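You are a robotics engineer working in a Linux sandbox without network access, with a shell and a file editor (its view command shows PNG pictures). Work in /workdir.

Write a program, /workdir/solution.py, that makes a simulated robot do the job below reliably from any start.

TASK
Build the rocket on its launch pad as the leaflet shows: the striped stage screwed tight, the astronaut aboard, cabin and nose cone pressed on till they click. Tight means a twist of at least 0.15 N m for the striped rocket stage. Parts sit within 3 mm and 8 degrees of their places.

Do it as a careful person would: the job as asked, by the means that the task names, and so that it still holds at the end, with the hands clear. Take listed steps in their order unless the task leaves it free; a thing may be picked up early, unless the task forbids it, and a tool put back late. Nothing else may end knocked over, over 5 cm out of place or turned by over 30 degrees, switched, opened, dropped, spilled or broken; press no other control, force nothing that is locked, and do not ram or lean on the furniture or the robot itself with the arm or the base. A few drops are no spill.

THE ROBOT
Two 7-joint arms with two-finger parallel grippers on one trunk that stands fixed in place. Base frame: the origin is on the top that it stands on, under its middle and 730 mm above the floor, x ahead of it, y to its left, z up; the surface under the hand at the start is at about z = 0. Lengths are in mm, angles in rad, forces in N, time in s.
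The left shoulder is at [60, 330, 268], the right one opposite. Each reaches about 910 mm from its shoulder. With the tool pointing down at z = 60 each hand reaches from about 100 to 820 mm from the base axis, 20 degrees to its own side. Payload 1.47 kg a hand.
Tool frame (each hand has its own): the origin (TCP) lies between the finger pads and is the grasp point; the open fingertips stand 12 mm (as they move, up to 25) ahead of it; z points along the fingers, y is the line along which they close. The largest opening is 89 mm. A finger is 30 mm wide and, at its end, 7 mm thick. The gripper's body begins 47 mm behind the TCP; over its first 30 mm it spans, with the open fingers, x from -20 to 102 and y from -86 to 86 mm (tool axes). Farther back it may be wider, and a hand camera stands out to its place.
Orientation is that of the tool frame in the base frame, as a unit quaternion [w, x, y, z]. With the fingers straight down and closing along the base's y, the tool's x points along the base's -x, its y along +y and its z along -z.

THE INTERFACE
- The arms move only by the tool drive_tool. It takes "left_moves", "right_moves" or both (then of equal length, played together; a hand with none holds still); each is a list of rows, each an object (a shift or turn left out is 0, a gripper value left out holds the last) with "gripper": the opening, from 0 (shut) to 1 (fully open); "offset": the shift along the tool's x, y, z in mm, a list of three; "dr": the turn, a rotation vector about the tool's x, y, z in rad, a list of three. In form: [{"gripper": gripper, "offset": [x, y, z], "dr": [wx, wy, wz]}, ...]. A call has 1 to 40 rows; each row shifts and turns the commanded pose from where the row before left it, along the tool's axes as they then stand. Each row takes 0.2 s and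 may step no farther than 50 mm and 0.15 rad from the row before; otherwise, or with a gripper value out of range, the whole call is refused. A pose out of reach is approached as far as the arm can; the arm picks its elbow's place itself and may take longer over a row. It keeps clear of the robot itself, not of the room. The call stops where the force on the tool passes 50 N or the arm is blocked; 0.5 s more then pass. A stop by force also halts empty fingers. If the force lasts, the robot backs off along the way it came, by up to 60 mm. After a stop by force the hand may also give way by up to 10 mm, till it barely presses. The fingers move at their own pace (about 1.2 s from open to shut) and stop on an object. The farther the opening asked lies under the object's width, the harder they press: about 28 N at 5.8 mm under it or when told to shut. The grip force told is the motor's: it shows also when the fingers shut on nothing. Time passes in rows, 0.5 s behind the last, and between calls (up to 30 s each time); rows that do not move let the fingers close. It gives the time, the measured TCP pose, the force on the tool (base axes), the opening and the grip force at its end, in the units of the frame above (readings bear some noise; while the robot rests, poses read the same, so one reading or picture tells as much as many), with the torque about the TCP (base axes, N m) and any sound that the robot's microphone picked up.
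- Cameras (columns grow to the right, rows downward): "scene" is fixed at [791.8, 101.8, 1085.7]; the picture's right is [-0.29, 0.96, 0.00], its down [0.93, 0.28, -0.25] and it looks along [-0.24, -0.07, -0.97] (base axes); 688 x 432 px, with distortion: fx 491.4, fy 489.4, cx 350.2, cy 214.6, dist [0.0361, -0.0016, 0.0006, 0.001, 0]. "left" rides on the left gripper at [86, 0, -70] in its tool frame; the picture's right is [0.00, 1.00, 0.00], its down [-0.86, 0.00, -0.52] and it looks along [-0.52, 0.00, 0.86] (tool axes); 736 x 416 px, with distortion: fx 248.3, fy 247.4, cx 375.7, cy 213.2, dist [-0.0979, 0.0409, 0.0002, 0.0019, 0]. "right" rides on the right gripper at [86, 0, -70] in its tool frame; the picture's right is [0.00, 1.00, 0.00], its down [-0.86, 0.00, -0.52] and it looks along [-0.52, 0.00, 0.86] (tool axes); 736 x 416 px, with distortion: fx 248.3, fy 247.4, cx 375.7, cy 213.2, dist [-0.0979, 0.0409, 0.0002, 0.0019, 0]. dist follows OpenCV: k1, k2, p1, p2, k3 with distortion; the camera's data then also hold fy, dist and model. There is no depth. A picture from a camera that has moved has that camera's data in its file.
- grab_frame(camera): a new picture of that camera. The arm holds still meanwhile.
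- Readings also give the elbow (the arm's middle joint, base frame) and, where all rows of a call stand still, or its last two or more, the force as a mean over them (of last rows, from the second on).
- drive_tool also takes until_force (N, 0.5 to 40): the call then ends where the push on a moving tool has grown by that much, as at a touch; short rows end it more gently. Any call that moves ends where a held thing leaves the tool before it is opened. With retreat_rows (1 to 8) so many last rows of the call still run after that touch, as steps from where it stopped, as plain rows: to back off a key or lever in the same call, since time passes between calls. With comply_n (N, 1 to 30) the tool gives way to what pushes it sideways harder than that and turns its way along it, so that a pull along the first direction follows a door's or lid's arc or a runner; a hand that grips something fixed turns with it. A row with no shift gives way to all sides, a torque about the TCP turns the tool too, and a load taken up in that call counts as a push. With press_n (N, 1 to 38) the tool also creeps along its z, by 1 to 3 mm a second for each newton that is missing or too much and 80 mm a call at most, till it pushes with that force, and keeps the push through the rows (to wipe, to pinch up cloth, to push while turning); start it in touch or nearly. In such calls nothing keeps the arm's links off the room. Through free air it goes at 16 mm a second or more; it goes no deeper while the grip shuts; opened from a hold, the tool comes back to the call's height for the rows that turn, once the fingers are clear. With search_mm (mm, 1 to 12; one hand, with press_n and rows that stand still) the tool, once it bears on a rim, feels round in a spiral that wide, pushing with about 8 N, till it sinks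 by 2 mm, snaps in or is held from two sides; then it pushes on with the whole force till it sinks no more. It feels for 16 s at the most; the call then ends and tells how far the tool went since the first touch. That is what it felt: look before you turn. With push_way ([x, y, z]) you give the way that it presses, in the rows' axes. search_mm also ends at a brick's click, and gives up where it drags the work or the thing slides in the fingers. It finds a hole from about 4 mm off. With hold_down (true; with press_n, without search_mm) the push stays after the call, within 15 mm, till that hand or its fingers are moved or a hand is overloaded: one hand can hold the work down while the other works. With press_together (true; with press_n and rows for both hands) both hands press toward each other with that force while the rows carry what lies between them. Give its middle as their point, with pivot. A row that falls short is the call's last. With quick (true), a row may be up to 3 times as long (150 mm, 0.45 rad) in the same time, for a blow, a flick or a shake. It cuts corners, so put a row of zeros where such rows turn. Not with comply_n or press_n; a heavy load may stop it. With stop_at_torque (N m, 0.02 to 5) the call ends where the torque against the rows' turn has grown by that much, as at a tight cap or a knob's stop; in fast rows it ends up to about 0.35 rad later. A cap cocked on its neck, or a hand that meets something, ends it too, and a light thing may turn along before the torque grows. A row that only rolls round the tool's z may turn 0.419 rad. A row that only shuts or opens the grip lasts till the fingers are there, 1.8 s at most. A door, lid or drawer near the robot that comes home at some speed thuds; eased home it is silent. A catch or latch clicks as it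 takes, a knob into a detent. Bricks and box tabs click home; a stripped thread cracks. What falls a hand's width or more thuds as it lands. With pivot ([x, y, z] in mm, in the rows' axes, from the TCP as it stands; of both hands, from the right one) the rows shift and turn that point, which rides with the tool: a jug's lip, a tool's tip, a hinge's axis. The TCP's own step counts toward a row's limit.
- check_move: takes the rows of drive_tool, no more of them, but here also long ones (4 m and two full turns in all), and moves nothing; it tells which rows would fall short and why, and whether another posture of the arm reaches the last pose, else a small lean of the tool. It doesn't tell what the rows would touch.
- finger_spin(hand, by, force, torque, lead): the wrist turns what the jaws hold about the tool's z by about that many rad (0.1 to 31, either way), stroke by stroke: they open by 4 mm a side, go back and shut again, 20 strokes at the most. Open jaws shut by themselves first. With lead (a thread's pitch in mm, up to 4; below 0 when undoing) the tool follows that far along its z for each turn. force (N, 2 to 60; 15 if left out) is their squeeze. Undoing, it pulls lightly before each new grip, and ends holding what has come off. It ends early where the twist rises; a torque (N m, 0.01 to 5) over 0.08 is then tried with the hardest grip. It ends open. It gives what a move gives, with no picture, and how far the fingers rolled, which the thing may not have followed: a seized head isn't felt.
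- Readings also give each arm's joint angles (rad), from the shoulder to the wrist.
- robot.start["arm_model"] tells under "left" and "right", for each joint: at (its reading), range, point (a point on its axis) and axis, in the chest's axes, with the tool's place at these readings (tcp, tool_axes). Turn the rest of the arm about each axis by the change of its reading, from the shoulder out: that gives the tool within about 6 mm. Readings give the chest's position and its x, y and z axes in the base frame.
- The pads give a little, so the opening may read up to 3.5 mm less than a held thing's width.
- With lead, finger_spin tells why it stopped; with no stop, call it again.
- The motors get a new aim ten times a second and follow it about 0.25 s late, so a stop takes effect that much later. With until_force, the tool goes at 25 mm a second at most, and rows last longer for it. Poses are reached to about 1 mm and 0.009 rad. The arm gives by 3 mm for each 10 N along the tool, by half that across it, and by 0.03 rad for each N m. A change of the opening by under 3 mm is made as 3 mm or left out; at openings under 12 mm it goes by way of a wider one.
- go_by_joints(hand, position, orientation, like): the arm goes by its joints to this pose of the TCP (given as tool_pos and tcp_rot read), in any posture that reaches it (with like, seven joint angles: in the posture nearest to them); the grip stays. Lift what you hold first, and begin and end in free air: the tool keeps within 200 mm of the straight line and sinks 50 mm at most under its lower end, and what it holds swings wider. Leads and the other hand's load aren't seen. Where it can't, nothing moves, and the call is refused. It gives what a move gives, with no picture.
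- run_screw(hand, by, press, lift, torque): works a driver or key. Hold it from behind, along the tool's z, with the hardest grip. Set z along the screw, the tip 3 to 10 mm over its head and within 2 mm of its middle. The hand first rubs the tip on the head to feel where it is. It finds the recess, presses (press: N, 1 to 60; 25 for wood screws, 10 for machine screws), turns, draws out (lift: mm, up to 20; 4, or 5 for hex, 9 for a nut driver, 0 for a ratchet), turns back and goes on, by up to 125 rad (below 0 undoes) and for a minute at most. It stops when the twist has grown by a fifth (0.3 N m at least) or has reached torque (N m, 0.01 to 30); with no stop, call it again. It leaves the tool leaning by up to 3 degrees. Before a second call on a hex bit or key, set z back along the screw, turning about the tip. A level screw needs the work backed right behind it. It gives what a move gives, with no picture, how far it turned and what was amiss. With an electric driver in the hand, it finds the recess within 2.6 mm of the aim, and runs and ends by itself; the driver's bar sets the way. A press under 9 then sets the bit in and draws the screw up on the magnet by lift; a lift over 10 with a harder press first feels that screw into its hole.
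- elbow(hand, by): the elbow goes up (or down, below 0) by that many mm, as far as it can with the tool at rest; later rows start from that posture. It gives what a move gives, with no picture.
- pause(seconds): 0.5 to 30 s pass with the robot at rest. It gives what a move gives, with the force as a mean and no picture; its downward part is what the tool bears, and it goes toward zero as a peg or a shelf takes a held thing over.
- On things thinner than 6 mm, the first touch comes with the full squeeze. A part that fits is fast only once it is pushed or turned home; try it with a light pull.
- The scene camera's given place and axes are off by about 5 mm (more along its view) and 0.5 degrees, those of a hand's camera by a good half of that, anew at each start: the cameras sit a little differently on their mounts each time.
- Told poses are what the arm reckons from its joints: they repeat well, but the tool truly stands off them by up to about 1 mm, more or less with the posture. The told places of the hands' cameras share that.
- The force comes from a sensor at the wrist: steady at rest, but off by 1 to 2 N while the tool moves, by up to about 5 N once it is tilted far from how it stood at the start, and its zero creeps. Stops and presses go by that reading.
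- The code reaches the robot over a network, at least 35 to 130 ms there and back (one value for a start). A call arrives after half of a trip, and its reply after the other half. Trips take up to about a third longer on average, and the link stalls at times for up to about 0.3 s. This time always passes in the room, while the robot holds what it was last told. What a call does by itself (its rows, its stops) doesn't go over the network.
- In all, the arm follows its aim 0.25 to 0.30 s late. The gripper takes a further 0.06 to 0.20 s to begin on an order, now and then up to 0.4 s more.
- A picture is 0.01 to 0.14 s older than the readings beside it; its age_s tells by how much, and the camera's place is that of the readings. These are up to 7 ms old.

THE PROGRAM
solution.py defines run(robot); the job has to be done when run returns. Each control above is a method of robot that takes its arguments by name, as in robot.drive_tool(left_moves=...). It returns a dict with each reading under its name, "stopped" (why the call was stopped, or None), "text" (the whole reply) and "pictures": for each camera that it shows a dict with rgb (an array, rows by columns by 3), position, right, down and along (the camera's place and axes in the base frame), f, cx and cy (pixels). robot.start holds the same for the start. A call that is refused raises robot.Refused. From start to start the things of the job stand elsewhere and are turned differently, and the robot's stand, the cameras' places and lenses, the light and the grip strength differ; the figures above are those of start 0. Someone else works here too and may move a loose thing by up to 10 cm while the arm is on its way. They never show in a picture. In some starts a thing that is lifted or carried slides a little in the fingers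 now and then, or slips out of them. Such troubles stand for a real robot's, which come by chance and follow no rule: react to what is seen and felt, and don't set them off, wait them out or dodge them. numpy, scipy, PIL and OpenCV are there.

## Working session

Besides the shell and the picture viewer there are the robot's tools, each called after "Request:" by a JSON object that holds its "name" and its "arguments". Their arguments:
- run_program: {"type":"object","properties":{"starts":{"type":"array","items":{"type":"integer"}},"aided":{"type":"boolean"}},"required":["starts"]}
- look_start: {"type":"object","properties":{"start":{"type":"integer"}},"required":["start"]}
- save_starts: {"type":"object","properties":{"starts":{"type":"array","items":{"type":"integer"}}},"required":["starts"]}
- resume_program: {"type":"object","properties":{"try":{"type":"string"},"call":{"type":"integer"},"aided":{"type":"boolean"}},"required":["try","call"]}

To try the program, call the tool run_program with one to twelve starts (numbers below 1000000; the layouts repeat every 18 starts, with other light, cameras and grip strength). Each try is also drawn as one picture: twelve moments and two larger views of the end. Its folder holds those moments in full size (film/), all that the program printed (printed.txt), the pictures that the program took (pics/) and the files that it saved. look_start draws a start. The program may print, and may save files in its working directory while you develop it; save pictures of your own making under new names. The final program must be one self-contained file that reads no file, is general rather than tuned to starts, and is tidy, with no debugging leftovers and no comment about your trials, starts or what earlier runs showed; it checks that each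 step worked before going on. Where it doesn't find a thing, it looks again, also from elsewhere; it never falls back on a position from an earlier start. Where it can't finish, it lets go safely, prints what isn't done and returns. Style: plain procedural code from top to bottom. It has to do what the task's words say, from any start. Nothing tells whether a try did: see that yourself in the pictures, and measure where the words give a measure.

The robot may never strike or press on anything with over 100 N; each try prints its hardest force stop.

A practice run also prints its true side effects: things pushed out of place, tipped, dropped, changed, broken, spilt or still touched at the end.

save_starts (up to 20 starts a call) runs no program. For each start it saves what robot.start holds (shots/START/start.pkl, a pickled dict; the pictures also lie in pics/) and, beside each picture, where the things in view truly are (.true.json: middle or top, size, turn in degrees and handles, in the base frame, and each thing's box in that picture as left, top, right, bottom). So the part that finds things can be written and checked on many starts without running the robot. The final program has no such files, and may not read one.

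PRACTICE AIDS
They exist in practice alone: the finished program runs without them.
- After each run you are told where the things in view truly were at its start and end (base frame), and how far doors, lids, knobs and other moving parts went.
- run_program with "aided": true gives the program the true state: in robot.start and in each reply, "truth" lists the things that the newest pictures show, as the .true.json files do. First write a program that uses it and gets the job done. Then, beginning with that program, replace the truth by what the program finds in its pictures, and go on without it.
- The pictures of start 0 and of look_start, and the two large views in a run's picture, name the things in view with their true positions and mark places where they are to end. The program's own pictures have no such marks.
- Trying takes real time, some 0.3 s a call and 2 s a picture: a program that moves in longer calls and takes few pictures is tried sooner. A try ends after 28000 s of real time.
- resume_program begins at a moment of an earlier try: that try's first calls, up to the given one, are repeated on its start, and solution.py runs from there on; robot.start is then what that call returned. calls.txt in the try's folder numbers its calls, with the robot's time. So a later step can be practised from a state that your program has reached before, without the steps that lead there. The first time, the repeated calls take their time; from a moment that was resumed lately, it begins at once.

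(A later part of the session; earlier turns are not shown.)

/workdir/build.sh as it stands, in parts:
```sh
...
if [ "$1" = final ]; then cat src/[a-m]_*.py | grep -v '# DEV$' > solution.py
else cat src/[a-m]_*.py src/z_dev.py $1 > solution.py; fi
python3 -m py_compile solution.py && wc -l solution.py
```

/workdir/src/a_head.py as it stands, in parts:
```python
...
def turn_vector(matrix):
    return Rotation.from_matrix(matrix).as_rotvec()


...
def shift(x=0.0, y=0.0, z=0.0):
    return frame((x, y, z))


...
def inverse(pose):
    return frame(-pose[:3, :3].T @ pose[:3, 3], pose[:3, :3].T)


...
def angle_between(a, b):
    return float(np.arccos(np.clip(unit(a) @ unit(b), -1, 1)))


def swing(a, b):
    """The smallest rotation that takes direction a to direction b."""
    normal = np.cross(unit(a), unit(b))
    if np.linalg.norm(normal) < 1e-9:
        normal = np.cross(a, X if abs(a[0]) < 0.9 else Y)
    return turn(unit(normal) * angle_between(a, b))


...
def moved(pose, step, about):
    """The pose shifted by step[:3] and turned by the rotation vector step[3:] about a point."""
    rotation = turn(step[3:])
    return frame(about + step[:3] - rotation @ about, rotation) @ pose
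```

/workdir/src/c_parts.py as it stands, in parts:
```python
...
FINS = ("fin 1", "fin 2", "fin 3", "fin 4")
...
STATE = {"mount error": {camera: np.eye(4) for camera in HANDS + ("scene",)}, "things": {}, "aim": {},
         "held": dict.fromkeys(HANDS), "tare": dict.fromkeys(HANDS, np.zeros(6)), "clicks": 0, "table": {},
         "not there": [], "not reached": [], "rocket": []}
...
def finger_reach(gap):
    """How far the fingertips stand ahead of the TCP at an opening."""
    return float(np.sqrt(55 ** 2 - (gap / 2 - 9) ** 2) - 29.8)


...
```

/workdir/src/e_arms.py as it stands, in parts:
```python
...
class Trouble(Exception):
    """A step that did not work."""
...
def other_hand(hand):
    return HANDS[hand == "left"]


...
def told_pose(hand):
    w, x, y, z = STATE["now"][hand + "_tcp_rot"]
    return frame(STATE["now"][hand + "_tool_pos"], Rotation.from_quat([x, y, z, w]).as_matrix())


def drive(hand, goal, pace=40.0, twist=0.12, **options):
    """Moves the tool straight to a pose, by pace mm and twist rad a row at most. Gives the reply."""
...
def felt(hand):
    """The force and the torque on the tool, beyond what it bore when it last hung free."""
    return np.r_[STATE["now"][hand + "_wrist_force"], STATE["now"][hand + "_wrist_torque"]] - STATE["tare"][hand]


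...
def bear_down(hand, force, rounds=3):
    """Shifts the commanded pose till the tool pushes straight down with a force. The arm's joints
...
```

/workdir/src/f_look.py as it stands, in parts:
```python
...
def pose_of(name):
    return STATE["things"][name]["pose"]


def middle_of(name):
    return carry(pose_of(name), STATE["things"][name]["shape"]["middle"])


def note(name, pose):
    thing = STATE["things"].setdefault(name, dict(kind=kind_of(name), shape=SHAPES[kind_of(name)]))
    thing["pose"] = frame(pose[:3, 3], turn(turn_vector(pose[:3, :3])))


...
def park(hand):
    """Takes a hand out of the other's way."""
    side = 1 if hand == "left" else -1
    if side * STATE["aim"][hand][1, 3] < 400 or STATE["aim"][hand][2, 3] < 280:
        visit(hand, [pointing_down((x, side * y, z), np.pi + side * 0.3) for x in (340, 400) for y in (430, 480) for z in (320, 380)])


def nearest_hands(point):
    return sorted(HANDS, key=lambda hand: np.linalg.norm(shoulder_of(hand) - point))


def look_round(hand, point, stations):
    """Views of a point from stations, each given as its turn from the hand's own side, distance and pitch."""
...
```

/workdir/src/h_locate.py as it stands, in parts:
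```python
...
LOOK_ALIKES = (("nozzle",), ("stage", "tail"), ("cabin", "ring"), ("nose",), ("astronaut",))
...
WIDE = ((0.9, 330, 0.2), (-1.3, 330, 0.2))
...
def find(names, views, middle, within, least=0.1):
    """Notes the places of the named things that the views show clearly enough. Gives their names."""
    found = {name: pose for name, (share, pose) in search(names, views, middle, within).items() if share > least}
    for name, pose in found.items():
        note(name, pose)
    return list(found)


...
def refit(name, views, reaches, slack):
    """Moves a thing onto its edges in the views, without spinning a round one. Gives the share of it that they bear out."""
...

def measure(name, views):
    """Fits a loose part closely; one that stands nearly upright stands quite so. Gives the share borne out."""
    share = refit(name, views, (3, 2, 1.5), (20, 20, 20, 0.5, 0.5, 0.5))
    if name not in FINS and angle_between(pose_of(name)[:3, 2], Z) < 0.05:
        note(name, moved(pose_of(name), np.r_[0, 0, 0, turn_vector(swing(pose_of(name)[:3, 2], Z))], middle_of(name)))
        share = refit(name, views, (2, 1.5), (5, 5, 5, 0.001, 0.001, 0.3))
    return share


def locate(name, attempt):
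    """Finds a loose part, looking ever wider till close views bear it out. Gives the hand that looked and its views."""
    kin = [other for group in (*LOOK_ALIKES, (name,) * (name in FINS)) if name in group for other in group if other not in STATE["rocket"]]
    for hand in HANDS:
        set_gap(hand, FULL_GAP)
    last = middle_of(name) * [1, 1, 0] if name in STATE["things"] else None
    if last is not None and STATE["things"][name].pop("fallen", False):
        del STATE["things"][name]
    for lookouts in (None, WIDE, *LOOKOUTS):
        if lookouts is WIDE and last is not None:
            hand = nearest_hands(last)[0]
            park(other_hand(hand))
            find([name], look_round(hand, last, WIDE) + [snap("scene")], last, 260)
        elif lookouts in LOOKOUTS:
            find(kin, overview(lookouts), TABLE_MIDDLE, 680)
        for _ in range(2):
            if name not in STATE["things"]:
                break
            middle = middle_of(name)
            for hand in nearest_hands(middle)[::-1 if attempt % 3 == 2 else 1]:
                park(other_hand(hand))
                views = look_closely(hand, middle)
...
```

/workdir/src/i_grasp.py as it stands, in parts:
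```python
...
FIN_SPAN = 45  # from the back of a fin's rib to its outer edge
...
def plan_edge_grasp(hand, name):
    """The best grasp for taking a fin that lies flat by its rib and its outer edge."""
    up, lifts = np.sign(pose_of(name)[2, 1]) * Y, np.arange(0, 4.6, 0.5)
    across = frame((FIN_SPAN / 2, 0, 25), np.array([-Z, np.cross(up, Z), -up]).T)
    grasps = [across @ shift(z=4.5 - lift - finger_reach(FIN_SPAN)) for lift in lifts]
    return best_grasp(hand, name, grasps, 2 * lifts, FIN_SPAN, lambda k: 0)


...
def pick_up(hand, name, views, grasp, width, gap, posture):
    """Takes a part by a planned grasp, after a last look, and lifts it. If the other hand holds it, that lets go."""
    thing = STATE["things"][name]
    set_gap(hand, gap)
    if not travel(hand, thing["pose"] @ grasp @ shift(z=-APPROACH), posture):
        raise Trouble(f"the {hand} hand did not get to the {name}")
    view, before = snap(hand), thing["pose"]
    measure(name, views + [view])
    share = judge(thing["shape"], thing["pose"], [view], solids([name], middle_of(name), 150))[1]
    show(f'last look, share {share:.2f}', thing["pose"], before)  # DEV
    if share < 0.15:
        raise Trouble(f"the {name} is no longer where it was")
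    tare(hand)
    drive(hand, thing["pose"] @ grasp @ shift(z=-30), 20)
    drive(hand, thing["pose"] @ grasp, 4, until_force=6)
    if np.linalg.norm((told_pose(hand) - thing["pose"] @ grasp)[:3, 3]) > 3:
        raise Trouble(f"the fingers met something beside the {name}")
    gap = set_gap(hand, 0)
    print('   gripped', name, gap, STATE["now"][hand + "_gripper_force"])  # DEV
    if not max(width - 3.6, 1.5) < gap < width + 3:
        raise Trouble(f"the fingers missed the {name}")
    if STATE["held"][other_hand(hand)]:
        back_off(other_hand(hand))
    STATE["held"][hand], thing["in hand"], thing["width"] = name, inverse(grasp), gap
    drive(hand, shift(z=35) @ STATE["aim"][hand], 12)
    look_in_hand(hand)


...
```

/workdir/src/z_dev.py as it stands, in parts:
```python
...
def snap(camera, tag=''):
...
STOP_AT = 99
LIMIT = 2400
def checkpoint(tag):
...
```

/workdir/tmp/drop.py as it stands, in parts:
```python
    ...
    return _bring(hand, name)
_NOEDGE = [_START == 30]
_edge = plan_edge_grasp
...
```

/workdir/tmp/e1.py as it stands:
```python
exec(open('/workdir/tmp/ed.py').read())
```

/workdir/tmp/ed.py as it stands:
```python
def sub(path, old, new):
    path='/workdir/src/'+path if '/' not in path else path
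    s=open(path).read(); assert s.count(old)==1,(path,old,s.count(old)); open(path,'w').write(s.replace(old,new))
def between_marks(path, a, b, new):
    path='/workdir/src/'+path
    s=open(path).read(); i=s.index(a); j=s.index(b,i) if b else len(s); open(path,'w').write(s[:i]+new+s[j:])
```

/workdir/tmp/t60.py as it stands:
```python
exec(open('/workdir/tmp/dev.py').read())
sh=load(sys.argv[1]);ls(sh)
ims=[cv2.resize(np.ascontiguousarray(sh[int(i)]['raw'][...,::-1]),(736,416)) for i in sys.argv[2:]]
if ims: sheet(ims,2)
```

```bash
cd /workdir && python3 tmp/t60.py 028_start30 98 101 31 32 57 105 > /dev/null; grep -n "pause\|grab" runs/028_start30/calls.txt | sed -n 1,3p; awk '$2>868 && $2<935' runs/028_start30/calls.txt | tr '\n' ';'
```

```text
5:5 9.1 s grab_frame
7:7 12.2 s grab_frame
9:9 15.5 s grab_frame
517 869.7 s go_by_joints;518 869.7 s grab_frame;519 873.7 s drive_tool;520 874.6 s drive_tool;521 879.1 s go_by_joints;522 880.1 s drive_tool;523 880.2 s grab_frame;524 881.2 s drive_tool;525 883.4 s drive_tool;526 885.4 s drive_tool;527 887.0 s drive_tool;528 888.6 s drive_tool;529 890.3 s drive_tool;530 892.1 s drive_tool;531 893.0 s drive_tool;532 896.5 s go_by_joints;533 898.3 s go_by_joints;534 898.4 s grab_frame;535 900.9 s go_by_joints;536 900.9 s grab_frame;537 905.2 s drive_tool;538 907.1 s go_by_joints;539 907.1 s grab_frame;540 908.1 s drive_tool;541 910.3 s drive_tool;542 912.6 s drive_tool;543 914.2 s drive_tool;544 915.6 s drive_tool;545 917.6 s drive_tool;546 918.5 s drive_tool;547 919.4 s drive_tool;548 922.8 s go_by_joints;549 922.9 s grab_frame;550 925.5 s go_by_joints;551 925.6 s grab_frame;552 929.7 s drive_tool;553 931.6 s go_by_joints;554 931.6 s grab_frame;555 932.6 s drive_tool;556 934.8 s drive_tool;
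```

View /workdir/tmp/a.png

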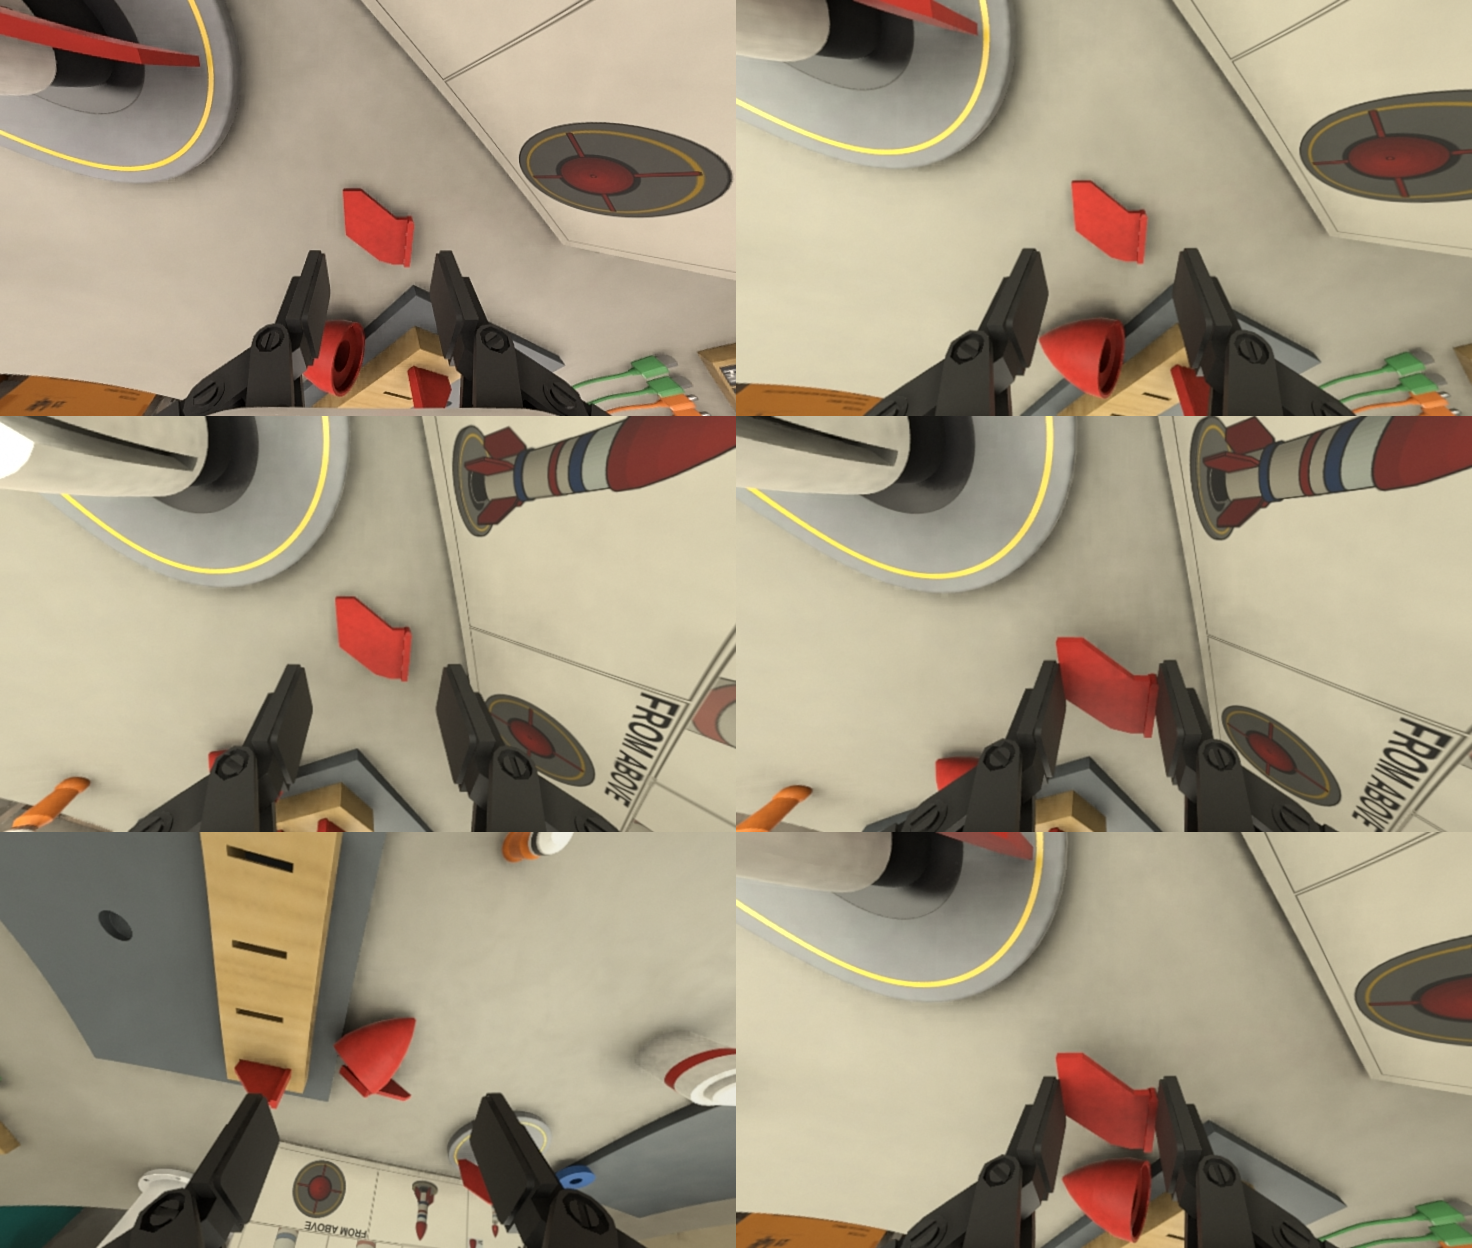

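```bash
cd /workdir && python3 - <<'E'
exec(open('/workdir/tmp/ed.py').read())
between_marks('h_locate.py','def measure(','def locate(','''def measure(name, views):
    """Fits a loose part closely; one that stands or, as a fin, lies nearly level does so quite. Gives the share borne out."""
    share = refit(name, views, (3, 2, 1.5), (20, 20, 20, 0.5, 0.5, 0.5))
    pose = pose_of(name)
    axis, limit = (pose[:3, 1] * np.sign(pose[2, 1] + 1e-9), 0.15) if name in FINS else (pose[:3, 2], 0.05)
    if angle_between(axis, Z) < limit:
        note(name, moved(pose, np.r_[0, 0, 0, turn_vector(swing(axis, Z))], middle_of(name)))
        share = refit(name, views, (2, 1.5), (5, 5, 5, 0.001, 0.001, 0.3))
    return share


def look_about(name, place):
    """Looks for a part round the place where it was, and first for its neighbours, which it may have knocked."""
    hand = nearest_hands(place)[0]
    park(other_hand(hand))
    views = look_round(hand, place, WIDE) + [snap("scene")]
    for other in itertools.chain(*LOOK_ALIKES):
        if other != name and other in STATE["things"] and other not in STATE["rocket"] and np.linalg.norm(middle_of(other) - place) < 240:
            find([other], views, middle_of(other), 100, 0.35)
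    find([name], views, place, 260)


''')
sub('h_locate.py','''            hand = nearest_hands(last)[0]
            park(other_hand(hand))
            find([name], look_round(hand, last, WIDE) + [snap("scene")], last, 260)
''','''            look_about(name, last)
''')
sub('i_grasp.py','''        raise Trouble(f"the fingers met something beside the {name}")
''','''        raise Trouble(f"the fingers met something beside the {name}")
    if width == FIN_SPAN:
        drive(hand, STATE["aim"][hand] @ shift(z=7), 1.3, until_force=3)
        print('   floor', told_pose(hand)[2, 3] - finger_reach(gap), felt(hand))  # DEV
        bear_down(hand, 0, 1)
        grasp = inverse(thing["pose"]) @ told_pose(hand)
''')
sub('i_grasp.py','''"""Takes a part by a planned grasp, after a last look, and lifts it. If the other hand holds it, that lets go."""''',
'''"""Takes a part by a planned grasp, after a last look, and lifts it. For the edges of a flat fin
    the fingertips go down to what it lies on. If the other hand holds the part, that lets go."""''')
sub('i_grasp.py','''np.arange(0, 4.6, 0.5)''','''np.arange(5.0)''')
sub('i_grasp.py','''shift(z=4.5 - lift - finger_reach(FIN_SPAN))''','''shift(z=2.5 - lift - finger_reach(FIN_SPAN))''')
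sub('/workdir/tmp/drop.py','''_NOEDGE = [_START == 30]''','''_NOEDGE = [False]''')
sub('z_dev.py','''LIMIT = 2400''','''LIMIT = 3000''')
E
bash build.sh tmp/drop.py; cat tmp/sum.sh tmp/f.sh
```

```text
2111 solution.py
#!/bin/bash
# short digest of a run's logs
for f in /workdir/runs/$1*/log.txt; do echo "#### $f"; grep -v '^   \(track\|truth in\|in hand\|pixels\|pad moved\|guide\|roll\|stage from\|search\|seat check\|over seat\|gripped\|mounting\|press\|left\|tighten\|last look\)' $f | sed 's/^== \([0-9]*\) .* time \([0-9]*\).* call \([0-9]*\).*/[\1 t\2 c\3]/' | tr '\n' '~' | sed 's/\]~\[/][/g' | tr '~' '\n' | cut -c1-${2:-230}; done
f () 
{ 
    grep -v 'in hand evidence\|pixels\|   track\|pad moved\|guide' runs/$1/log.txt | sed -n "/== $2 /,/== $3 /p" | cut -c1-230;
    echo
}
```

Request:
{"name": "run_program", "arguments": {"starts": [36,38,39,40,41], "aided": true}}

```text
start 36: the program ran to its end; ended at 1287 s after 734 calls; force stops 1, the hardest at 50 N; side effects: none; picture: runs/029_start36/film.png
truly, at the start (base frame, mm): launch pad middle [457.0, 16.0, 52.0], turned 115.0 degrees; rocket nozzle middle [441.0, -149.0, 12.0], turned -55.0 degrees; slotted tail section middle [431.0, -313.0, 34.0], turned -164.0 degrees; locking ring middle [534.0, -254.0, 17.0], turned 102.0 degrees; rocket fin middle [587.0, 275.0, 43.0], turned 85.0 degrees; rocket fin middle [537.0, 279.0, 43.0], turned 85.0 degrees; rocket fin middle [488.0, 283.0, 43.0], turned 85.0 degrees; rocket fin middle [438.0, 287.0, 43.0], turned 85.0 degrees; astronaut figure middle [451.0, 170.0, 23.0], turned -25.0 degrees; striped rocket stage middle [647.0, -34.0, 29.0], turned 164.0 degrees; rocket cabin middle [592.0, 122.0, 20.0], turned 91.0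 degrees; nose cone middle [398.0, 404.0, 31.0], turned -147.0 degrees; toy rocket leaflet middle [174.0, 6.0, 133.0], turned 89.0 degrees; hull board middle [491.0, -296.0, 6.0], turned 88.0 degrees; fin board middle [527.0, 341.0, 17.0], turned 85.0 degrees
truly, at the end (base frame, mm): launch pad middle [456.0, 16.0, 52.0], turned 114.0 degrees; rocket nozzle middle [456.0, 15.0, 24.0], turned 38.0 degrees; slotted tail section middle [456.0, 16.0, 58.0], turned -156.0 degrees; locking ring middle [457.0, 16.0, 85.0], turned 160.0 degrees; rocket fin middle [441.0, 48.0, 49.0], turned 114.0 degrees; rocket fin middle [488.0, 31.0, 49.0], turned 25.0 degrees; rocket fin middle [423.0, 1.0, 49.0], turned -156.0 degrees; rocket fin middle [471.0, -17.0, 49.0], turned -66.0 degrees; astronaut figure middle [456.0, 16.0, 175.0], turned -34.0 degrees; striped rocket stage middle [456.0, 16.0, 118.0], turned 176.0 degrees; rocket cabin middle [456.0, 16.0, 160.0], turned 14.0 degrees; nose cone middle [452.0, 382.0, 31.0], turned -70.0 degrees; toy rocket leaflet middle [181.0, 5.0, 133.0], turned 87.0 degrees; hull board middle [491.0, -296.0, 6.0], turned 88.0 degrees; fin board middle [527.0, 342.0, 17.0], turned 85.0 degrees
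DROP nozzle carry [448.73 -66.75 108.05]
put_on nozzle: the nozzle slipped out of the right hand
DROP fin 2 lift [537.62 279.8   78.54]
put_on fin 2: the fin 2 slipped out of the left hand
DROP cabin carry [523.87  69.32 116.4 ]
put_on cabin: the cabin slipped out of the left hand
TRUTH slid cabin [ 5.4  0.7 23.7] dtilt 158.9
not reached left [457.  16. 195.] [ 0.67  0.26  0.    1.79 -0.    1.24 -0.07]
not reached left [457.  16. 195.] [ 0.69  0.25  0.    1.8  -0.06  1.22 -0.42]
not reached left [457.  16. 195.] [0.65 0.25 0.   1.8  0.05 1.23 0.28]
not reached left [457.  16. 195.] [ 0.71  0.23  0.    1.84 -0.1   1.18 -0.77]
not reached left [457.  16. 195.] [ 0.72  0.2   0.    1.89 -0.14  1.12 -1.13]
put_on cabin: the left hand can't bring the cabin to the rocket
TRUTH slid cabin [-1.2 -0.4 28.5] dtilt 180.0
TRUTH slid cabin [ 0.9 -0.3 21.3] dtilt 173.0
TRUTH slid cabin [0.7 0.1 1.6] dtilt 6.0
TRUTH slid cabin [ 1.4 -0.5  2.6] dtilt 6.1
put_on cabin: the cabin is no longer where it was
TRUTH moved toy rocket leaflet [174.   6. 133.] [181.   5. 133.] at 934.6 step cabin
put_on nose: the fingers met something beside the nose
put_on nose: the fingers met something beside the nose
put_on nose: the fingers met something beside the nose
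put_on nose: the fingers met something beside the nose
put_on nose: the fingers met something beside the nose
Not done: put_on nose, press_home nose
real 1864 cpu 285 pictures 147 sim 1286.8

start 38: the program ran to its end; ended at 1446 s after 854 calls; force stops 0; side effects: none; picture: runs/029_start38/film.png
truly, at the start (base frame, mm): launch pad middle [467.0, 58.0, 52.0], turned 106.0 degrees; rocket nozzle middle [639.0, 80.0, 12.0], turned 82.0 degrees; slotted tail section middle [501.0, -87.0, 22.0], turned -122.0 degrees; locking ring middle [374.0, -225.0, 12.0], turned 178.0 degrees; rocket fin middle [536.0, 248.0, 43.0], turned 92.0 degrees; rocket fin middle [486.0, 246.0, 43.0], turned 92.0 degrees; rocket fin middle [436.0, 245.0, 43.0], turned 92.0 degrees; rocket fin middle [386.0, 243.0, 43.0], turned 92.0 degrees; astronaut figure middle [345.0, 127.0, 23.0], turned -146.0 degrees; striped rocket stage middle [657.0, -90.0, 29.0], turned 80.0 degrees; rocket cabin middle [540.0, 316.0, 32.0], turned 71.0 degrees; nose cone middle [369.0, 438.0, 27.0], turned -178.0 degrees; hull board middle [520.0, -290.0, 6.0], turned 79.0 degrees; toy rocket leaflet middle [172.0, 18.0, 133.0], turned 94.0 degrees; fin board middle [469.0, 307.0, 17.0], turned 92.0 degrees
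truly, at the end (base frame, mm): launch pad middle [467.0, 58.0, 52.0], turned 106.0 degrees; rocket nozzle middle [467.0, 58.0, 24.0], turned 92.0 degrees; slotted tail section middle [467.0, 59.0, 58.0], turned -74.0 degrees; locking ring middle [467.0, 58.0, 85.0], turned -173.0 degrees; rocket fin middle [433.0, 49.0, 49.0], turned -164.0 degrees; rocket fin middle [458.0, 93.0, 49.0], turned 106.0 degrees; rocket fin middle [501.0, 68.0, 49.0], turned 16.0 degrees; rocket fin middle [477.0, 24.0, 49.0], turned -74.0 degrees; striped rocket stage middle [467.0, 58.0, 118.0], turned 87.0 degrees; rocket cabin middle [467.0, 58.0, 160.0], turned -6.0 degrees; nose cone middle [467.0, 58.0, 208.0], turned 76.0 degrees; toy rocket leaflet middle [170.0, 26.0, 133.0], turned 93.0 degrees; hull board middle [520.0, -290.0, 6.0], turned 79.0 degrees; fin board middle [468.0, 308.0, 17.0], turned 92.0 degrees
TRUTH moved toy rocket leaflet [172.  18. 133.] [170.  26. 133.] at 135.6 step nozzle
DROP tail carry [483.   -15.86 117.24]
put_on tail: the tail slipped out of the right hand
DROP fin 1 over [459.97  95.12 108.15]
put_on fin 1: the fin 1 slipped out of the left hand
DRAG fin 1 [449.91 141.69   4.46]
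DRAG fin 1 [390.22 140.67   3.73]
DRAG fin 1 [431.1  164.33   4.05]
DRAG fin 1 [379.74 135.33   4.29]
DRAG fin 1 [426.46 161.81   4.47]
put_on fin 1: the fin 1 did not come to stand
DRAG fin 1 [378.19 134.12   4.34]
DRAG fin 1 [428.55 164.01   4.97]
DRAG fin 1 [377.63 131.59   4.33]
DRAG fin 1 [426.59 160.47   3.96]
DRAG fin 1 [374.76 127.78   4.11]
put_on fin 1: the fin 1 did not come to stand
DRAG fin 1 [424.7  157.81   4.4 ]
DRAG fin 1 [481.54 158.23   4.43]
DROP astronaut lift [337.7  123.13  60.3 ]
put_on astronaut: the astronaut slipped out of the left hand
TRUTH slid astronaut [ 3.2 -1.7 -1.7] dtilt 4.1
Not done: nothing
real 2036 cpu 261 pictures 159 sim 1446.0

start 39: the program ran to its end; ended at 1125 s after 693 calls; force stops 0; side effects: none; picture: runs/029_start39/film.png
truly, at the start (base frame, mm): launch pad middle [476.0, -67.0, 52.0], turned 122.0 degrees; rocket nozzle middle [342.0, -379.0, 20.0], turned -135.0 degrees; slotted tail section middle [543.0, -371.0, 34.0], turned 164.0 degrees; locking ring middle [620.0, -80.0, 5.0], turned 105.0 degrees; rocket fin middle [575.0, 179.0, 43.0], turned 86.0 degrees; rocket fin middle [525.0, 183.0, 43.0], turned 86.0 degrees; rocket fin middle [475.0, 187.0, 43.0], turned 86.0 degrees; rocket fin middle [425.0, 190.0, 43.0], turned 86.0 degrees; astronaut figure middle [484.0, 80.0, 23.0], turned -83.0 degrees; striped rocket stage middle [477.0, -271.0, 41.0], turned 11.0 degrees; rocket cabin middle [562.0, 100.0, 26.0], turned -144.0 degrees; nose cone middle [599.0, 268.0, 31.0], turned -154.0 degrees; fin board middle [515.0, 245.0, 17.0], turned 86.0 degrees; toy rocket leaflet middle [218.0, -83.0, 133.0], turned 91.0 degrees; hull board middle [493.0, -332.0, 6.0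], turned 90.0 degrees
truly, at the end (base frame, mm): launch pad middle [475.0, -67.0, 52.0], turned 123.0 degrees; rocket nozzle middle [475.0, -67.0, 24.0], turned 156.0 degrees; slotted tail section middle [475.0, -67.0, 58.0], turned -147.0 degrees; locking ring middle [475.0, -67.0, 85.0], turned 132.0 degrees; rocket fin middle [454.0, -38.0, 49.0], turned 127.0 degrees; rocket fin middle [505.0, -48.0, 49.0], turned 33.0 degrees; rocket fin middle [445.0, -87.0, 49.0], turned -147.0 degrees; rocket fin middle [494.0, -97.0, 49.0], turned -57.0 degrees; striped rocket stage middle [475.0, -67.0, 118.0], turned 25.0 degrees; rocket cabin middle [475.0, -67.0, 160.0], turned -128.0 degrees; nose cone middle [475.0, -67.0, 208.0], turned 146.0 degrees; toy rocket leaflet middle [218.0, -83.0, 133.0], turned 91.0 degrees; fin board middle [515.0, 245.0, 17.0], turned 86.0 degrees; hull board middle [493.0, -332.0, 6.0], turned 90.0 degrees
DROP nozzle over [479.73 -62.5  137.17]
put_on nozzle: the nozzle slipped out of the right hand
put_on fin 4: the fin 4 slipped out of the left hand
DROP ring carry [547.18 -74.13 101.66]
put_on ring: the ring slipped out of the right hand
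DROP nose carry [455.25 119.51 143.29]
put_on nose: the nose slipped out of the left hand
Not done: nothing
real 1725 cpu 219 pictures 143 sim 1124.9

start 40: the program ran to its end; ended at 1252 s after 784 calls; force stops 1, the hardest at 50 N; side effects: none; picture: runs/029_start40/film.png
truly, at the start (base frame, mm): launch pad middle [421.0, -41.0, 52.0], turned 7.0 degrees; rocket nozzle middle [388.0, -250.0, 20.0], turned -145.0 degrees; slotted tail section middle [541.0, -355.0, 34.0], turned -113.0 degrees; locking ring middle [634.0, -102.0, 5.0], turned -31.0 degrees; rocket fin middle [587.0, 174.0, 43.0], turned 93.0 degrees; rocket fin middle [537.0, 171.0, 43.0], turned 93.0 degrees; rocket fin middle [487.0, 168.0, 43.0], turned 93.0 degrees; rocket fin middle [437.0, 166.0, 43.0], turned 93.0 degrees; astronaut figure middle [335.0, 164.0, 23.0], turned 118.0 degrees; striped rocket stage middle [535.0, -197.0, 29.0], turned 26.0 degrees; rocket cabin middle [541.0, 5.0, 20.0], turned 74.0 degrees; nose cone middle [580.0, 418.0, 20.0], turned 20.0 degrees; fin board middle [519.0, 231.0, 17.0], turned 93.0 degrees; hull board middle [491.0, -379.0, 6.0], turned 92.0 degrees; toy rocket leaflet middle [183.0, -36.0, 133.0], turned 93.0 degrees; green lead plug middle [281.0, 452.0, 7.0], turned 90.0 degrees
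truly, at the end (base frame, mm): launch pad middle [420.0, -41.0, 52.0], turned 8.0 degrees; rocket nozzle middle [419.0, -41.0, 24.0], turned -180.0 degrees; slotted tail section middle [420.0, -41.0, 58.0], turned -83.0 degrees; locking ring middle [420.0, -41.0, 85.0], turned -17.0 degrees; rocket fin middle [416.0, -6.0, 49.0], turned 97.0 degrees; rocket fin middle [384.0, -45.0, 49.0], turned -173.0 degrees; rocket fin middle [455.0, -37.0, 49.0], turned 7.0 degrees; rocket fin middle [424.0, -77.0, 49.0], turned -83.0 degrees; striped rocket stage middle [420.0, -41.0, 118.0], turned 55.0 degrees; rocket cabin middle [420.0, -41.0, 160.0], turned 46.0 degrees; nose cone middle [420.0, -41.0, 208.0], turned 10.0 degrees; fin board middle [518.0, 231.0, 17.0], turned 93.0 degrees; toy rocket leaflet middle [183.0, -36.0, 133.0], turned 93.0 degrees; hull board middle [491.0, -379.0, 6.0], turned 92.0 degrees
put_on tail: the tail is no longer where it was
DROP tail lift [ 461.44 -350.01   70.14]
put_on tail: the tail slipped out of the right hand
DROP fin 4 carry [429.67  59.1  139.29]
put_on fin 4: the fin 4 slipped out of the left hand
DRAG fin 4 [448.42  50.28   5.28]
DRAG fin 4 [490.69  76.62   5.34]
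DRAG fin 4 [487.7   75.5    5.04]
DRAG fin 4 [450.73  51.4    5.32]
DRAG fin 4 [494.36  77.2    5.59]
put_on fin 4: the fin 4 did not come to stand
DRAG fin 4 [452.08  53.4    4.72]
DRAG fin 4 [501.01  81.86   5.29]
DRAG fin 4 [465.29  58.93   5.03]
DRAG fin 4 [420.08  57.44   4.59]
put_on fin 4: the right hand can't hold out the fin 4
no free place for the fin 4
DROP stage carry [ 476.99 -119.6   124.8 ]
put_on stage: the stage slipped out of the right hand
Not done: nothing
real 1756 cpu 188 pictures 156 sim 1251.8

start 41: the program ran to its end; ended at 704 s after 410 calls; force stops 0; side effects: none; picture: runs/029_start41/film.png
truly, at the start (base frame, mm): launch pad middle [470.0, -37.0, 52.0], turned -162.0 degrees; rocket nozzle middle [604.0, -232.0, 24.0], turned -33.0 degrees; slotted tail section middle [365.0, -388.0, 34.0], turned 24.0 degrees; locking ring middle [495.0, -383.0, 17.0], turned -82.0 degrees; rocket fin middle [543.0, 238.0, 43.0], turned 92.0 degrees; rocket fin middle [493.0, 236.0, 43.0], turned 92.0 degrees; rocket fin middle [443.0, 235.0, 43.0], turned 92.0 degrees; rocket fin middle [393.0, 233.0, 43.0], turned 92.0 degrees; astronaut figure middle [658.0, 213.0, 23.0], turned -35.0 degrees; striped rocket stage middle [464.0, -481.0, 34.0], turned 134.0 degrees; rocket cabin middle [392.0, 143.0, 20.0], turned -132.0 degrees; nose cone middle [495.0, 77.0, 20.0], turned -91.0 degrees; hull board middle [504.0, -333.0, 6.0], turned 90.0 degrees; toy rocket leaflet middle [182.0, -25.0, 133.0], turned 87.0 degrees; fin board middle [476.0, 297.0, 17.0], turned 92.0 degrees
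truly, at the end (base frame, mm): launch pad middle [470.0, -37.0, 52.0], turned -162.0 degrees; rocket nozzle middle [470.0, -37.0, 24.0], turned 1.0 degrees; slotted tail section middle [470.0, -37.0, 58.0], turned 18.0 degrees; locking ring middle [471.0, -37.0, 85.0], turned 12.0 degrees; rocket fin middle [459.0, -3.0, 49.0], turned 108.0 degrees; rocket fin middle [436.0, -48.0, 49.0], turned -162.0 degrees; rocket fin middle [504.0, -26.0, 49.0], turned 18.0 degrees; rocket fin middle [481.0, -71.0, 49.0], turned -72.0 degrees; astronaut figure middle [658.0, 213.0, 23.0], turned -35.0 degrees; striped rocket stage middle [464.0, -481.0, 34.0], turned 134.0 degrees; rocket cabin middle [392.0, 143.0, 20.0], turned -132.0 degrees; nose cone middle [495.0, 77.0, 20.0], turned -91.0 degrees; hull board middle [504.0, -333.0, 6.0], turned 90.0 degrees; toy rocket leaflet middle [211.0, -37.0, 133.0], turned 94.0 degrees; fin board middle [475.0, 297.0, 17.0], turned 92.0 degrees
DROP fin 3 lift [442.44 235.16  78.11]
put_on fin 3: the fin 3 slipped out of the left hand
DROP ring over [474.08 -33.58 128.85]
put_on ring: the ring slipped out of the right hand
put_on ring: the ring is not to be found
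put_on ring: the ring is not to be found
put_on ring: the ring is not to be found
put_on ring: the ring is not to be found
Not done: put_on ring, put_on stage, screw_tight stage, put_on cabin, press_home cabin, put_on astronaut, put_on nose, press_home nose
real 926 cpu 153 pictures 134 sim 704.1
```

```bash
cd /workdir && cp solution.py old/sol_029.py; source tmp/f.sh; f 029_start36 10 99 | grep -v "seat check" | head -150
```

```text
== 10 put_on cabin time 652.3 call 414 real 1067 shots 88
   search cabin 2 130 0.53 at [592.3 122.1  21.3] tilt 1 | truth off [0.3 0.1 1.3] tilt 0 dyaw -0.0
   planned left 0.08376099296039345
   last look, share 0.48 [-0.05  0.2  -0.04] deg [ 0.   -0.01  0.  ]
   gripped cabin 47.3 27.3
   truth in hand cabin [0.5 0.4 1.1] dtilt -0.1
   in hand [-0.43  0.01  0.08] deg [0.05 0.27 0.12]
DROP cabin carry [523.87  69.32 116.4 ]
put_on cabin: the cabin slipped out of the left hand
   search astronaut 3 100 0.50 at [450.6 169.3  24.4] tilt 1 | truth off [-0.4 -0.7  1.4] tilt 0 dyaw -0.0
   search cabin 3 260 0.36 at [614.  150.4  36.1] tilt 14 | truth off [ 1.  -0.6 16.1] tilt 180 dyaw 0.0
   search cabin 2 130 0.28 at [616.3 149.9  43.5] tilt 21 | truth off [ 3.3 -1.1 23.5] tilt 180 dyaw 0.0
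   planned left 10.808501228158539
   planned right inf
   planned left 8.533288201218493
   last look, share 0.21 [-0.11  0.04  0.21] deg [0.01 0.1  0.  ]
   gripped cabin 48.1 27.4
TRUTH slid cabin [ 5.4  0.7 23.7] dtilt 158.9
   in hand [ 0.14  0.3  -3.26] deg [ 0.28  8.15 -2.11]
   . 722.2 drive_tool left  [458.0, 15.7, 202.8] F [-0.1, 0.5, -0.4] gap 48.1 stopped in row 1 (left hand): the force on the tool passed its limit at 50 N (the readings are from after the stop); the commanded pose is now the measu
not reached left [457.  16. 195.] [ 0.67  0.26  0.    1.79 -0.    1.24 -0.07]
not reached left [457.  16. 195.] [ 0.69  0.25  0.    1.8  -0.06  1.22 -0.42]
not reached left [457.  16. 195.] [0.65 0.25 0.   1.8  0.05 1.23 0.28]
not reached left [457.  16. 195.] [ 0.71  0.23  0.    1.84 -0.1   1.18 -0.77]
not reached left [457.  16. 195.] [ 0.72  0.2   0.    1.89 -0.14  1.12 -1.13]
put_on cabin: the left hand can't bring the cabin to the rocket
TRUTH slid cabin [-1.2 -0.4 28.5] dtilt 180.0
   in hand [-1.14 -0.14  7.03] deg [ 0.04 -6.96 -0.07]
TRUTH slid cabin [ 0.9 -0.3 21.3] dtilt 173.0
   in hand [-0.02 -0.02  0.  ] deg [-0.01 -0.01  0.04]
   set down lean 0.0 tool 1.0 [610.86 389.5   57.27]
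   search cabin 2 130 0.49 at [608.9 389.6  33.8] tilt 175 | truth off [-1.1  0.6  1.8] tilt 180 dyaw -0.0
   planned left 34.05215008669013
   planned right inf
   planned left 33.381078178286955
   last look, share 0.33 [0.1  0.08 0.5 ] deg [0.53 0.7  0.  ]
   gripped cabin 47.6 27.2
TRUTH slid cabin [0.7 0.1 1.6] dtilt 6.0
   in hand [-0.77  0.   -0.06] deg [ 0.    0.03 -0.01]
TRUTH slid cabin [ 1.4 -0.5  2.6] dtilt 6.1
   in hand [ 0.18  0.01 -0.05] deg [ 0.    0.04 -0.06]
   set down lean 90.0 tool 36.0 [611.54 382.56  60.84]
   search cabin 2 130 0.38 at [608.5 383.5  38.1] tilt 90 | truth off [0.5 0.5 2.1] tilt 90 dyaw 0.0
   planned left 10.287132044940888
   last look, share 0.11 [0.03 0.01 0.02] deg [-0.08  0.04 -0.  ]
put_on cabin: the cabin is no longer where it was
   search cabin 2 130 0.39 at [608.4 383.4  37.7] tilt 90 | truth off [0.4 0.4 1.7] tilt 90 dyaw 0.0
   planned left 10.323983493231793
   last look, share 0.17 [-0.04  0.03  0.07] deg [-0.03  0.01 -0.  ]
   gripped cabin 47.6 26.8
   truth in hand cabin [-0.9 -0.   1.4] dtilt 0.3
   in hand [-0.55 -0.    0.07] deg [ 0.   -0.14  0.07]
   truth in hand cabin [-1.  -1.1  2.5] dtilt 0.6
   in hand [-0.04 -0.01  0.08] deg [-0.  -0.1 -0.1]
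   set down lean 16.0 tool 41.0 [612.09 381.23  63.23]
   search cabin 2 130 0.56 at [611.9 387.6  34. ] tilt 0 | truth off [-0.1  0.6  2. ] tilt 0 dyaw 0.0
   planned left 4.033127906975343
   last look, share 0.53 [-0.04  0.15 -0.23] deg [ 0.    0.02 -0.  ]
   gripped cabin 46.8 27.7
   truth in hand cabin [-0.   0.4  1.5] dtilt 0.0
   in hand [-0.1  -0.02  0.17] deg [-0.03  0.25 -0.04]
TRUTH moved toy rocket leaflet [174.   6. 133.] [181.   5. 133.] at 934.6 step cabin
   truth in hand cabin [-0.7  0.   1.9] dtilt 0.0
   in hand [-0.1  -0.01  0.13] deg [ 0.01  0.17 -0.1 ]
   left 1.5 [ 0.21 -0.2 ] [-0.4   0.    0.9   0.   -0.04  0.  ]
   over seat [0.59 0.59] [0.74 0.76]
== 11 press_home cabin time 944.7 call 578 real 1438 shots 120
   press 9 [ 0.09  0.05 -0.67] [-1.8   1.4  10.2   0.08  0.08 -0.01]
   press 15 [-0.21  0.25 -0.77] [-0.1  -0.8  13.8   0.03  0.09 -0.01]
   . 962.3 drive_tool left  [455.6, 16.3, 181.1] F [0.8, 0.6, 18.6] gap 0.0 heard: snap
   press 21 [-0.31  0.45 -1.67] [-1.2   0.8  20.6   0.12  0.14  0.  ]
== 12 put_on astronaut time 967.6 call 594 real 1473 shots 121
   search astronaut 2 130 0.48 at [451.3 169.4  28.5] tilt 0 | truth off [ 0.3 -0.6  5.5] tilt 0 dyaw -0.0
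   planned left 2.3931530983814335
   last look, share 0.44 [-0.04  0.   -1.23] deg [0. 0. 0.]
   gripped astronaut 16.1 28.2
   truth in hand astronaut [-0.2  0.4  3.5] dtilt 0.8
   in hand [0.41 0.14 1.51] deg [ 0.64 -1.62  1.63]
   truth in hand astronaut [0.2 0.2 2.4] dtilt 2.0
   in hand [-0.    0.03 -0.03] deg [-0.    0.04  0.47]
   left 0.6 [ 0.03 -0.25] [ 0.    0.2   0.7  -0.04  0.01 -0.01]
   over seat [0.62 0.56] [-0.75  2.61]
== 13 put_on nose time 1009.0 call 621 real 1519 shots 127
   search nose 2 130 0.60 at [396.9 404.2  32.5] tilt 115 | truth off [-0.1  0.2  1.5] tilt 115 dyaw -0.0
   planned left 26.50497433990989
   planned right inf
   planned left 26.50497433990989
   last look, share 0.56 [-0.14  0.07 -0.02] deg [0.13 0.12 0.  ]
   gripped nose 54.1 28.0
   truth in hand nose [0.7 0.3 0. ] dtilt -1.4
   in hand [ 0.5  -0.03  0.21] deg [ 0.   -0.16  0.01]
   truth in hand nose [ 0.2 -1.   1. ] dtilt -1.5
   in hand [-0.1   0.04  0.17] deg [ 0.   -0.13  0.14]
   set down lean 114.0 tool 0.0 [451.93 382.62  55.89]
   search nose 2 130 0.60 at [451.9 381.9  33.3] tilt 114 | truth off [ 0.9 -0.1  2.3] tilt 115 dyaw 0.0
   planned left 11.485749827236038
   last look, share 0.22 [-0.04 -0.06  0.07] deg [-0.01  0.04  0.  ]
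put_on nose: the fingers met something beside the nose
   search nose 2 130 0.62 at [451.9 381.8  33.2] tilt 114 | truth off [ 0.9 -0.2  2.2] tilt 115 dyaw 0.0
   planned left 11.500260115269217
   last look, share 0.20 [-0.02 -0.01  0.03] deg [ 0.    0.05 -0.  ]
put_on nose: the fingers met something beside the nose
   search nose 2 130 0.63 at [451.2 381.2  32.6] tilt 114 | truth off [-0.8 -0.8  1.6] tilt 115 dyaw -0.0
   planned left 11.469392344875516
   last look, share 0.40 [-0.03 -0.17  0.07] deg [-0.09 -0.03  0.  ]
put_on nose: the fingers met something beside the nose
   search nose 2 130 0.62 at [452.4 381.6  33.6] tilt 114 | truth off [ 0.4 -0.4  2.6] tilt 115 dyaw -0.0
   planned left 11.482467806612803
   last look, share 0.21 [-0.04 -0.01  0.04] deg [0.01 0.13 0.  ]
put_on nose: the fingers met something beside the nose
   search nose 2 130 0.60 at [451.8 381.8  33.6] tilt 114 | truth off [-0.2 -0.2  2.6] tilt 115 dyaw 0.0
   planned left 11.484138845069712
   last look, share 0.21 [-0.05 -0.09  0.08] deg [-0.01  0.02  0.  ]
put_on nose: the fingers met something beside the nose
Not done: put_on nose, press_home nose
real 1864 cpu 285 pictures 147 sim 1286.8
```

```bash
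cd /workdir && python3 tmp/t60.py 029_start36 95 96 97 98 133 134 | tr ' ' '\n' | sed -n '86,147p' | tr '\n' ' '; awk '$2>1060 && $2<1130' runs/029_start36/calls.txt | tr '\n' ';'; head -c 1500 runs/029_start36/printed.txt
```

```text
3@347 62:l:put_on:fin 3@358 63:l:locate:fin 4@366 64:l:locate:fin 4@368 65:l:pick_up:fin 4@376 66:l:look_in_hand:fin 4@382 67:l:look_in_hand:fin 4@390 68:l:put_on:fin 4@406 69:r:locate:ring@416 70:r:locate:ring@418 71:r:pick_up:ring@425 72:r:look_in_hand:ring@432 73:r:look_in_hand:ring@436 74:r:put_on:ring@446 75:r:locate:stage@452 76:r:locate:stage@455 77:r:pick_up:stage@460 78:r:look_in_hand:stage@467 79:r:look_in_hand:stage@472 80:r:put_on:stage@480 81:l:come_over:stage@488 82:l:screw_tight:stage@496 83:l:screw_tight:stage@527 84:l:screw_tight:stage@555 85:l:screw_tight:stage@586 86:l:screw_tight:stage@616 87:l:screw_tight:stage@651 88:l:locate:cabin@662 89:l:locate:cabin@664 90:l:pick_up:cabin@670 91:l:look_in_hand:cabin@676 92:l:look_about:cabin@690 93:l:look_about:cabin@692 94:s:look_about:cabin@692 95:l:locate:cabin@697 96:l:locate:cabin@700 97:l:pick_up:cabin@711 98:l:look_in_hand:cabin@717 99:l:look_in_hand:cabin@743 100:l:look_in_hand:cabin@747 101:l:locate:cabin@760 102:l:locate:cabin@764 103:l:pick_up:cabin@808 104:l:look_in_hand:cabin@814 105:l:look_in_hand:cabin@824 106:l:locate:cabin@839 107:l:locate:cabin@843 108:l:pick_up:cabin@860 109:l:locate:cabin@867 110:l:locate:cabin@871 111:l:pick_up:cabin@887 112:l:look_in_hand:cabin@893 113:l:look_in_hand:cabin@899 114:l:locate:cabin@909 115:l:locate:cabin@912 634 1060.8 s drive_tool;635 1062.1 s drive_tool;636 1062.2 s grab_frame;637 1064.0 s drive_tool;638 1066.3 s go_by_joints;639 1067.1 s drive_tool;640 1067.2 s grab_frame;641 1070.5 s drive_tool;642 1071.7 s drive_tool;643 1073.0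 s drive_tool;644 1074.2 s drive_tool;645 1075.0 s drive_tool;646 1076.7 s go_by_joints;647 1076.8 s grab_frame;648 1080.7 s go_by_joints;649 1080.7 s grab_frame;650 1097.5 s drive_tool;651 1098.7 s drive_tool;652 1103.1 s go_by_joints;653 1104.3 s drive_tool;654 1104.4 s grab_frame;655 1105.3 s drive_tool;656 1107.0 s drive_tool;657 1108.3 s drive_tool;658 1109.5 s drive_tool;659 1110.5 s drive_tool;660 1111.3 s drive_tool;661 1112.6 s drive_tool;662 1114.7 s go_by_joints;663 1115.5 s drive_tool;664 1115.6 s grab_frame;665 1119.5 s go_by_joints;666 1119.6 s grab_frame;DROP nozzle carry [448.73 -66.75 108.05]
put_on nozzle: the nozzle slipped out of the right hand
DROP fin 2 lift [537.62 279.8   78.54]
put_on fin 2: the fin 2 slipped out of the left hand
DROP cabin carry [523.87  69.32 116.4 ]
put_on cabin: the cabin slipped out of the left hand
TRUTH slid cabin [ 5.4  0.7 23.7] dtilt 158.9
not reached left [457.  16. 195.] [ 0.67  0.26  0.    1.79 -0.    1.24 -0.07]
not reached left [457.  16. 195.] [ 0.69  0.25  0.    1.8  -0.06  1.22 -0.42]
not reached left [457.  16. 195.] [0.65 0.25 0.   1.8  0.05 1.23 0.28]
not reached left [457.  16. 195.] [ 0.71  0.23  0.    1.84 -0.1   1.18 -0.77]
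not reached left [457.  16. 195.] [ 0.72  0.2   0.    1.89 -0.14  1.12 -1.13]
put_on cabin: the left hand can't bring the cabin to the rocket
TRUTH slid cabin [-1.2 -0.4 28.5] dtilt 180.0
TRUTH slid cabin [ 0.9 -0.3 21.3] dtilt 173.0
TRUTH slid cabin [0.7 0.1 1.6] dtilt 6.0
TRUTH slid cabin [ 1.4 -0.5  2.6] dtilt 6.1
put_on cabin: the cabin is no longer where it was
TRUTH moved toy rocket leaflet [174.   6. 133.] [181.   5. 133.] at 934.6 step cabin
put_on nose: the fingers met something beside the nose
put_on nose: the fingers met something beside the nose
put_on nose: the fingers met something beside the nose
put_on nose: the fingers met something beside the nose
put_on nose: the fingers met something beside the nose
Not done: put_on nose, press_home nose
real 1864 cpu 285 pictures 147 sim 1286.8
```

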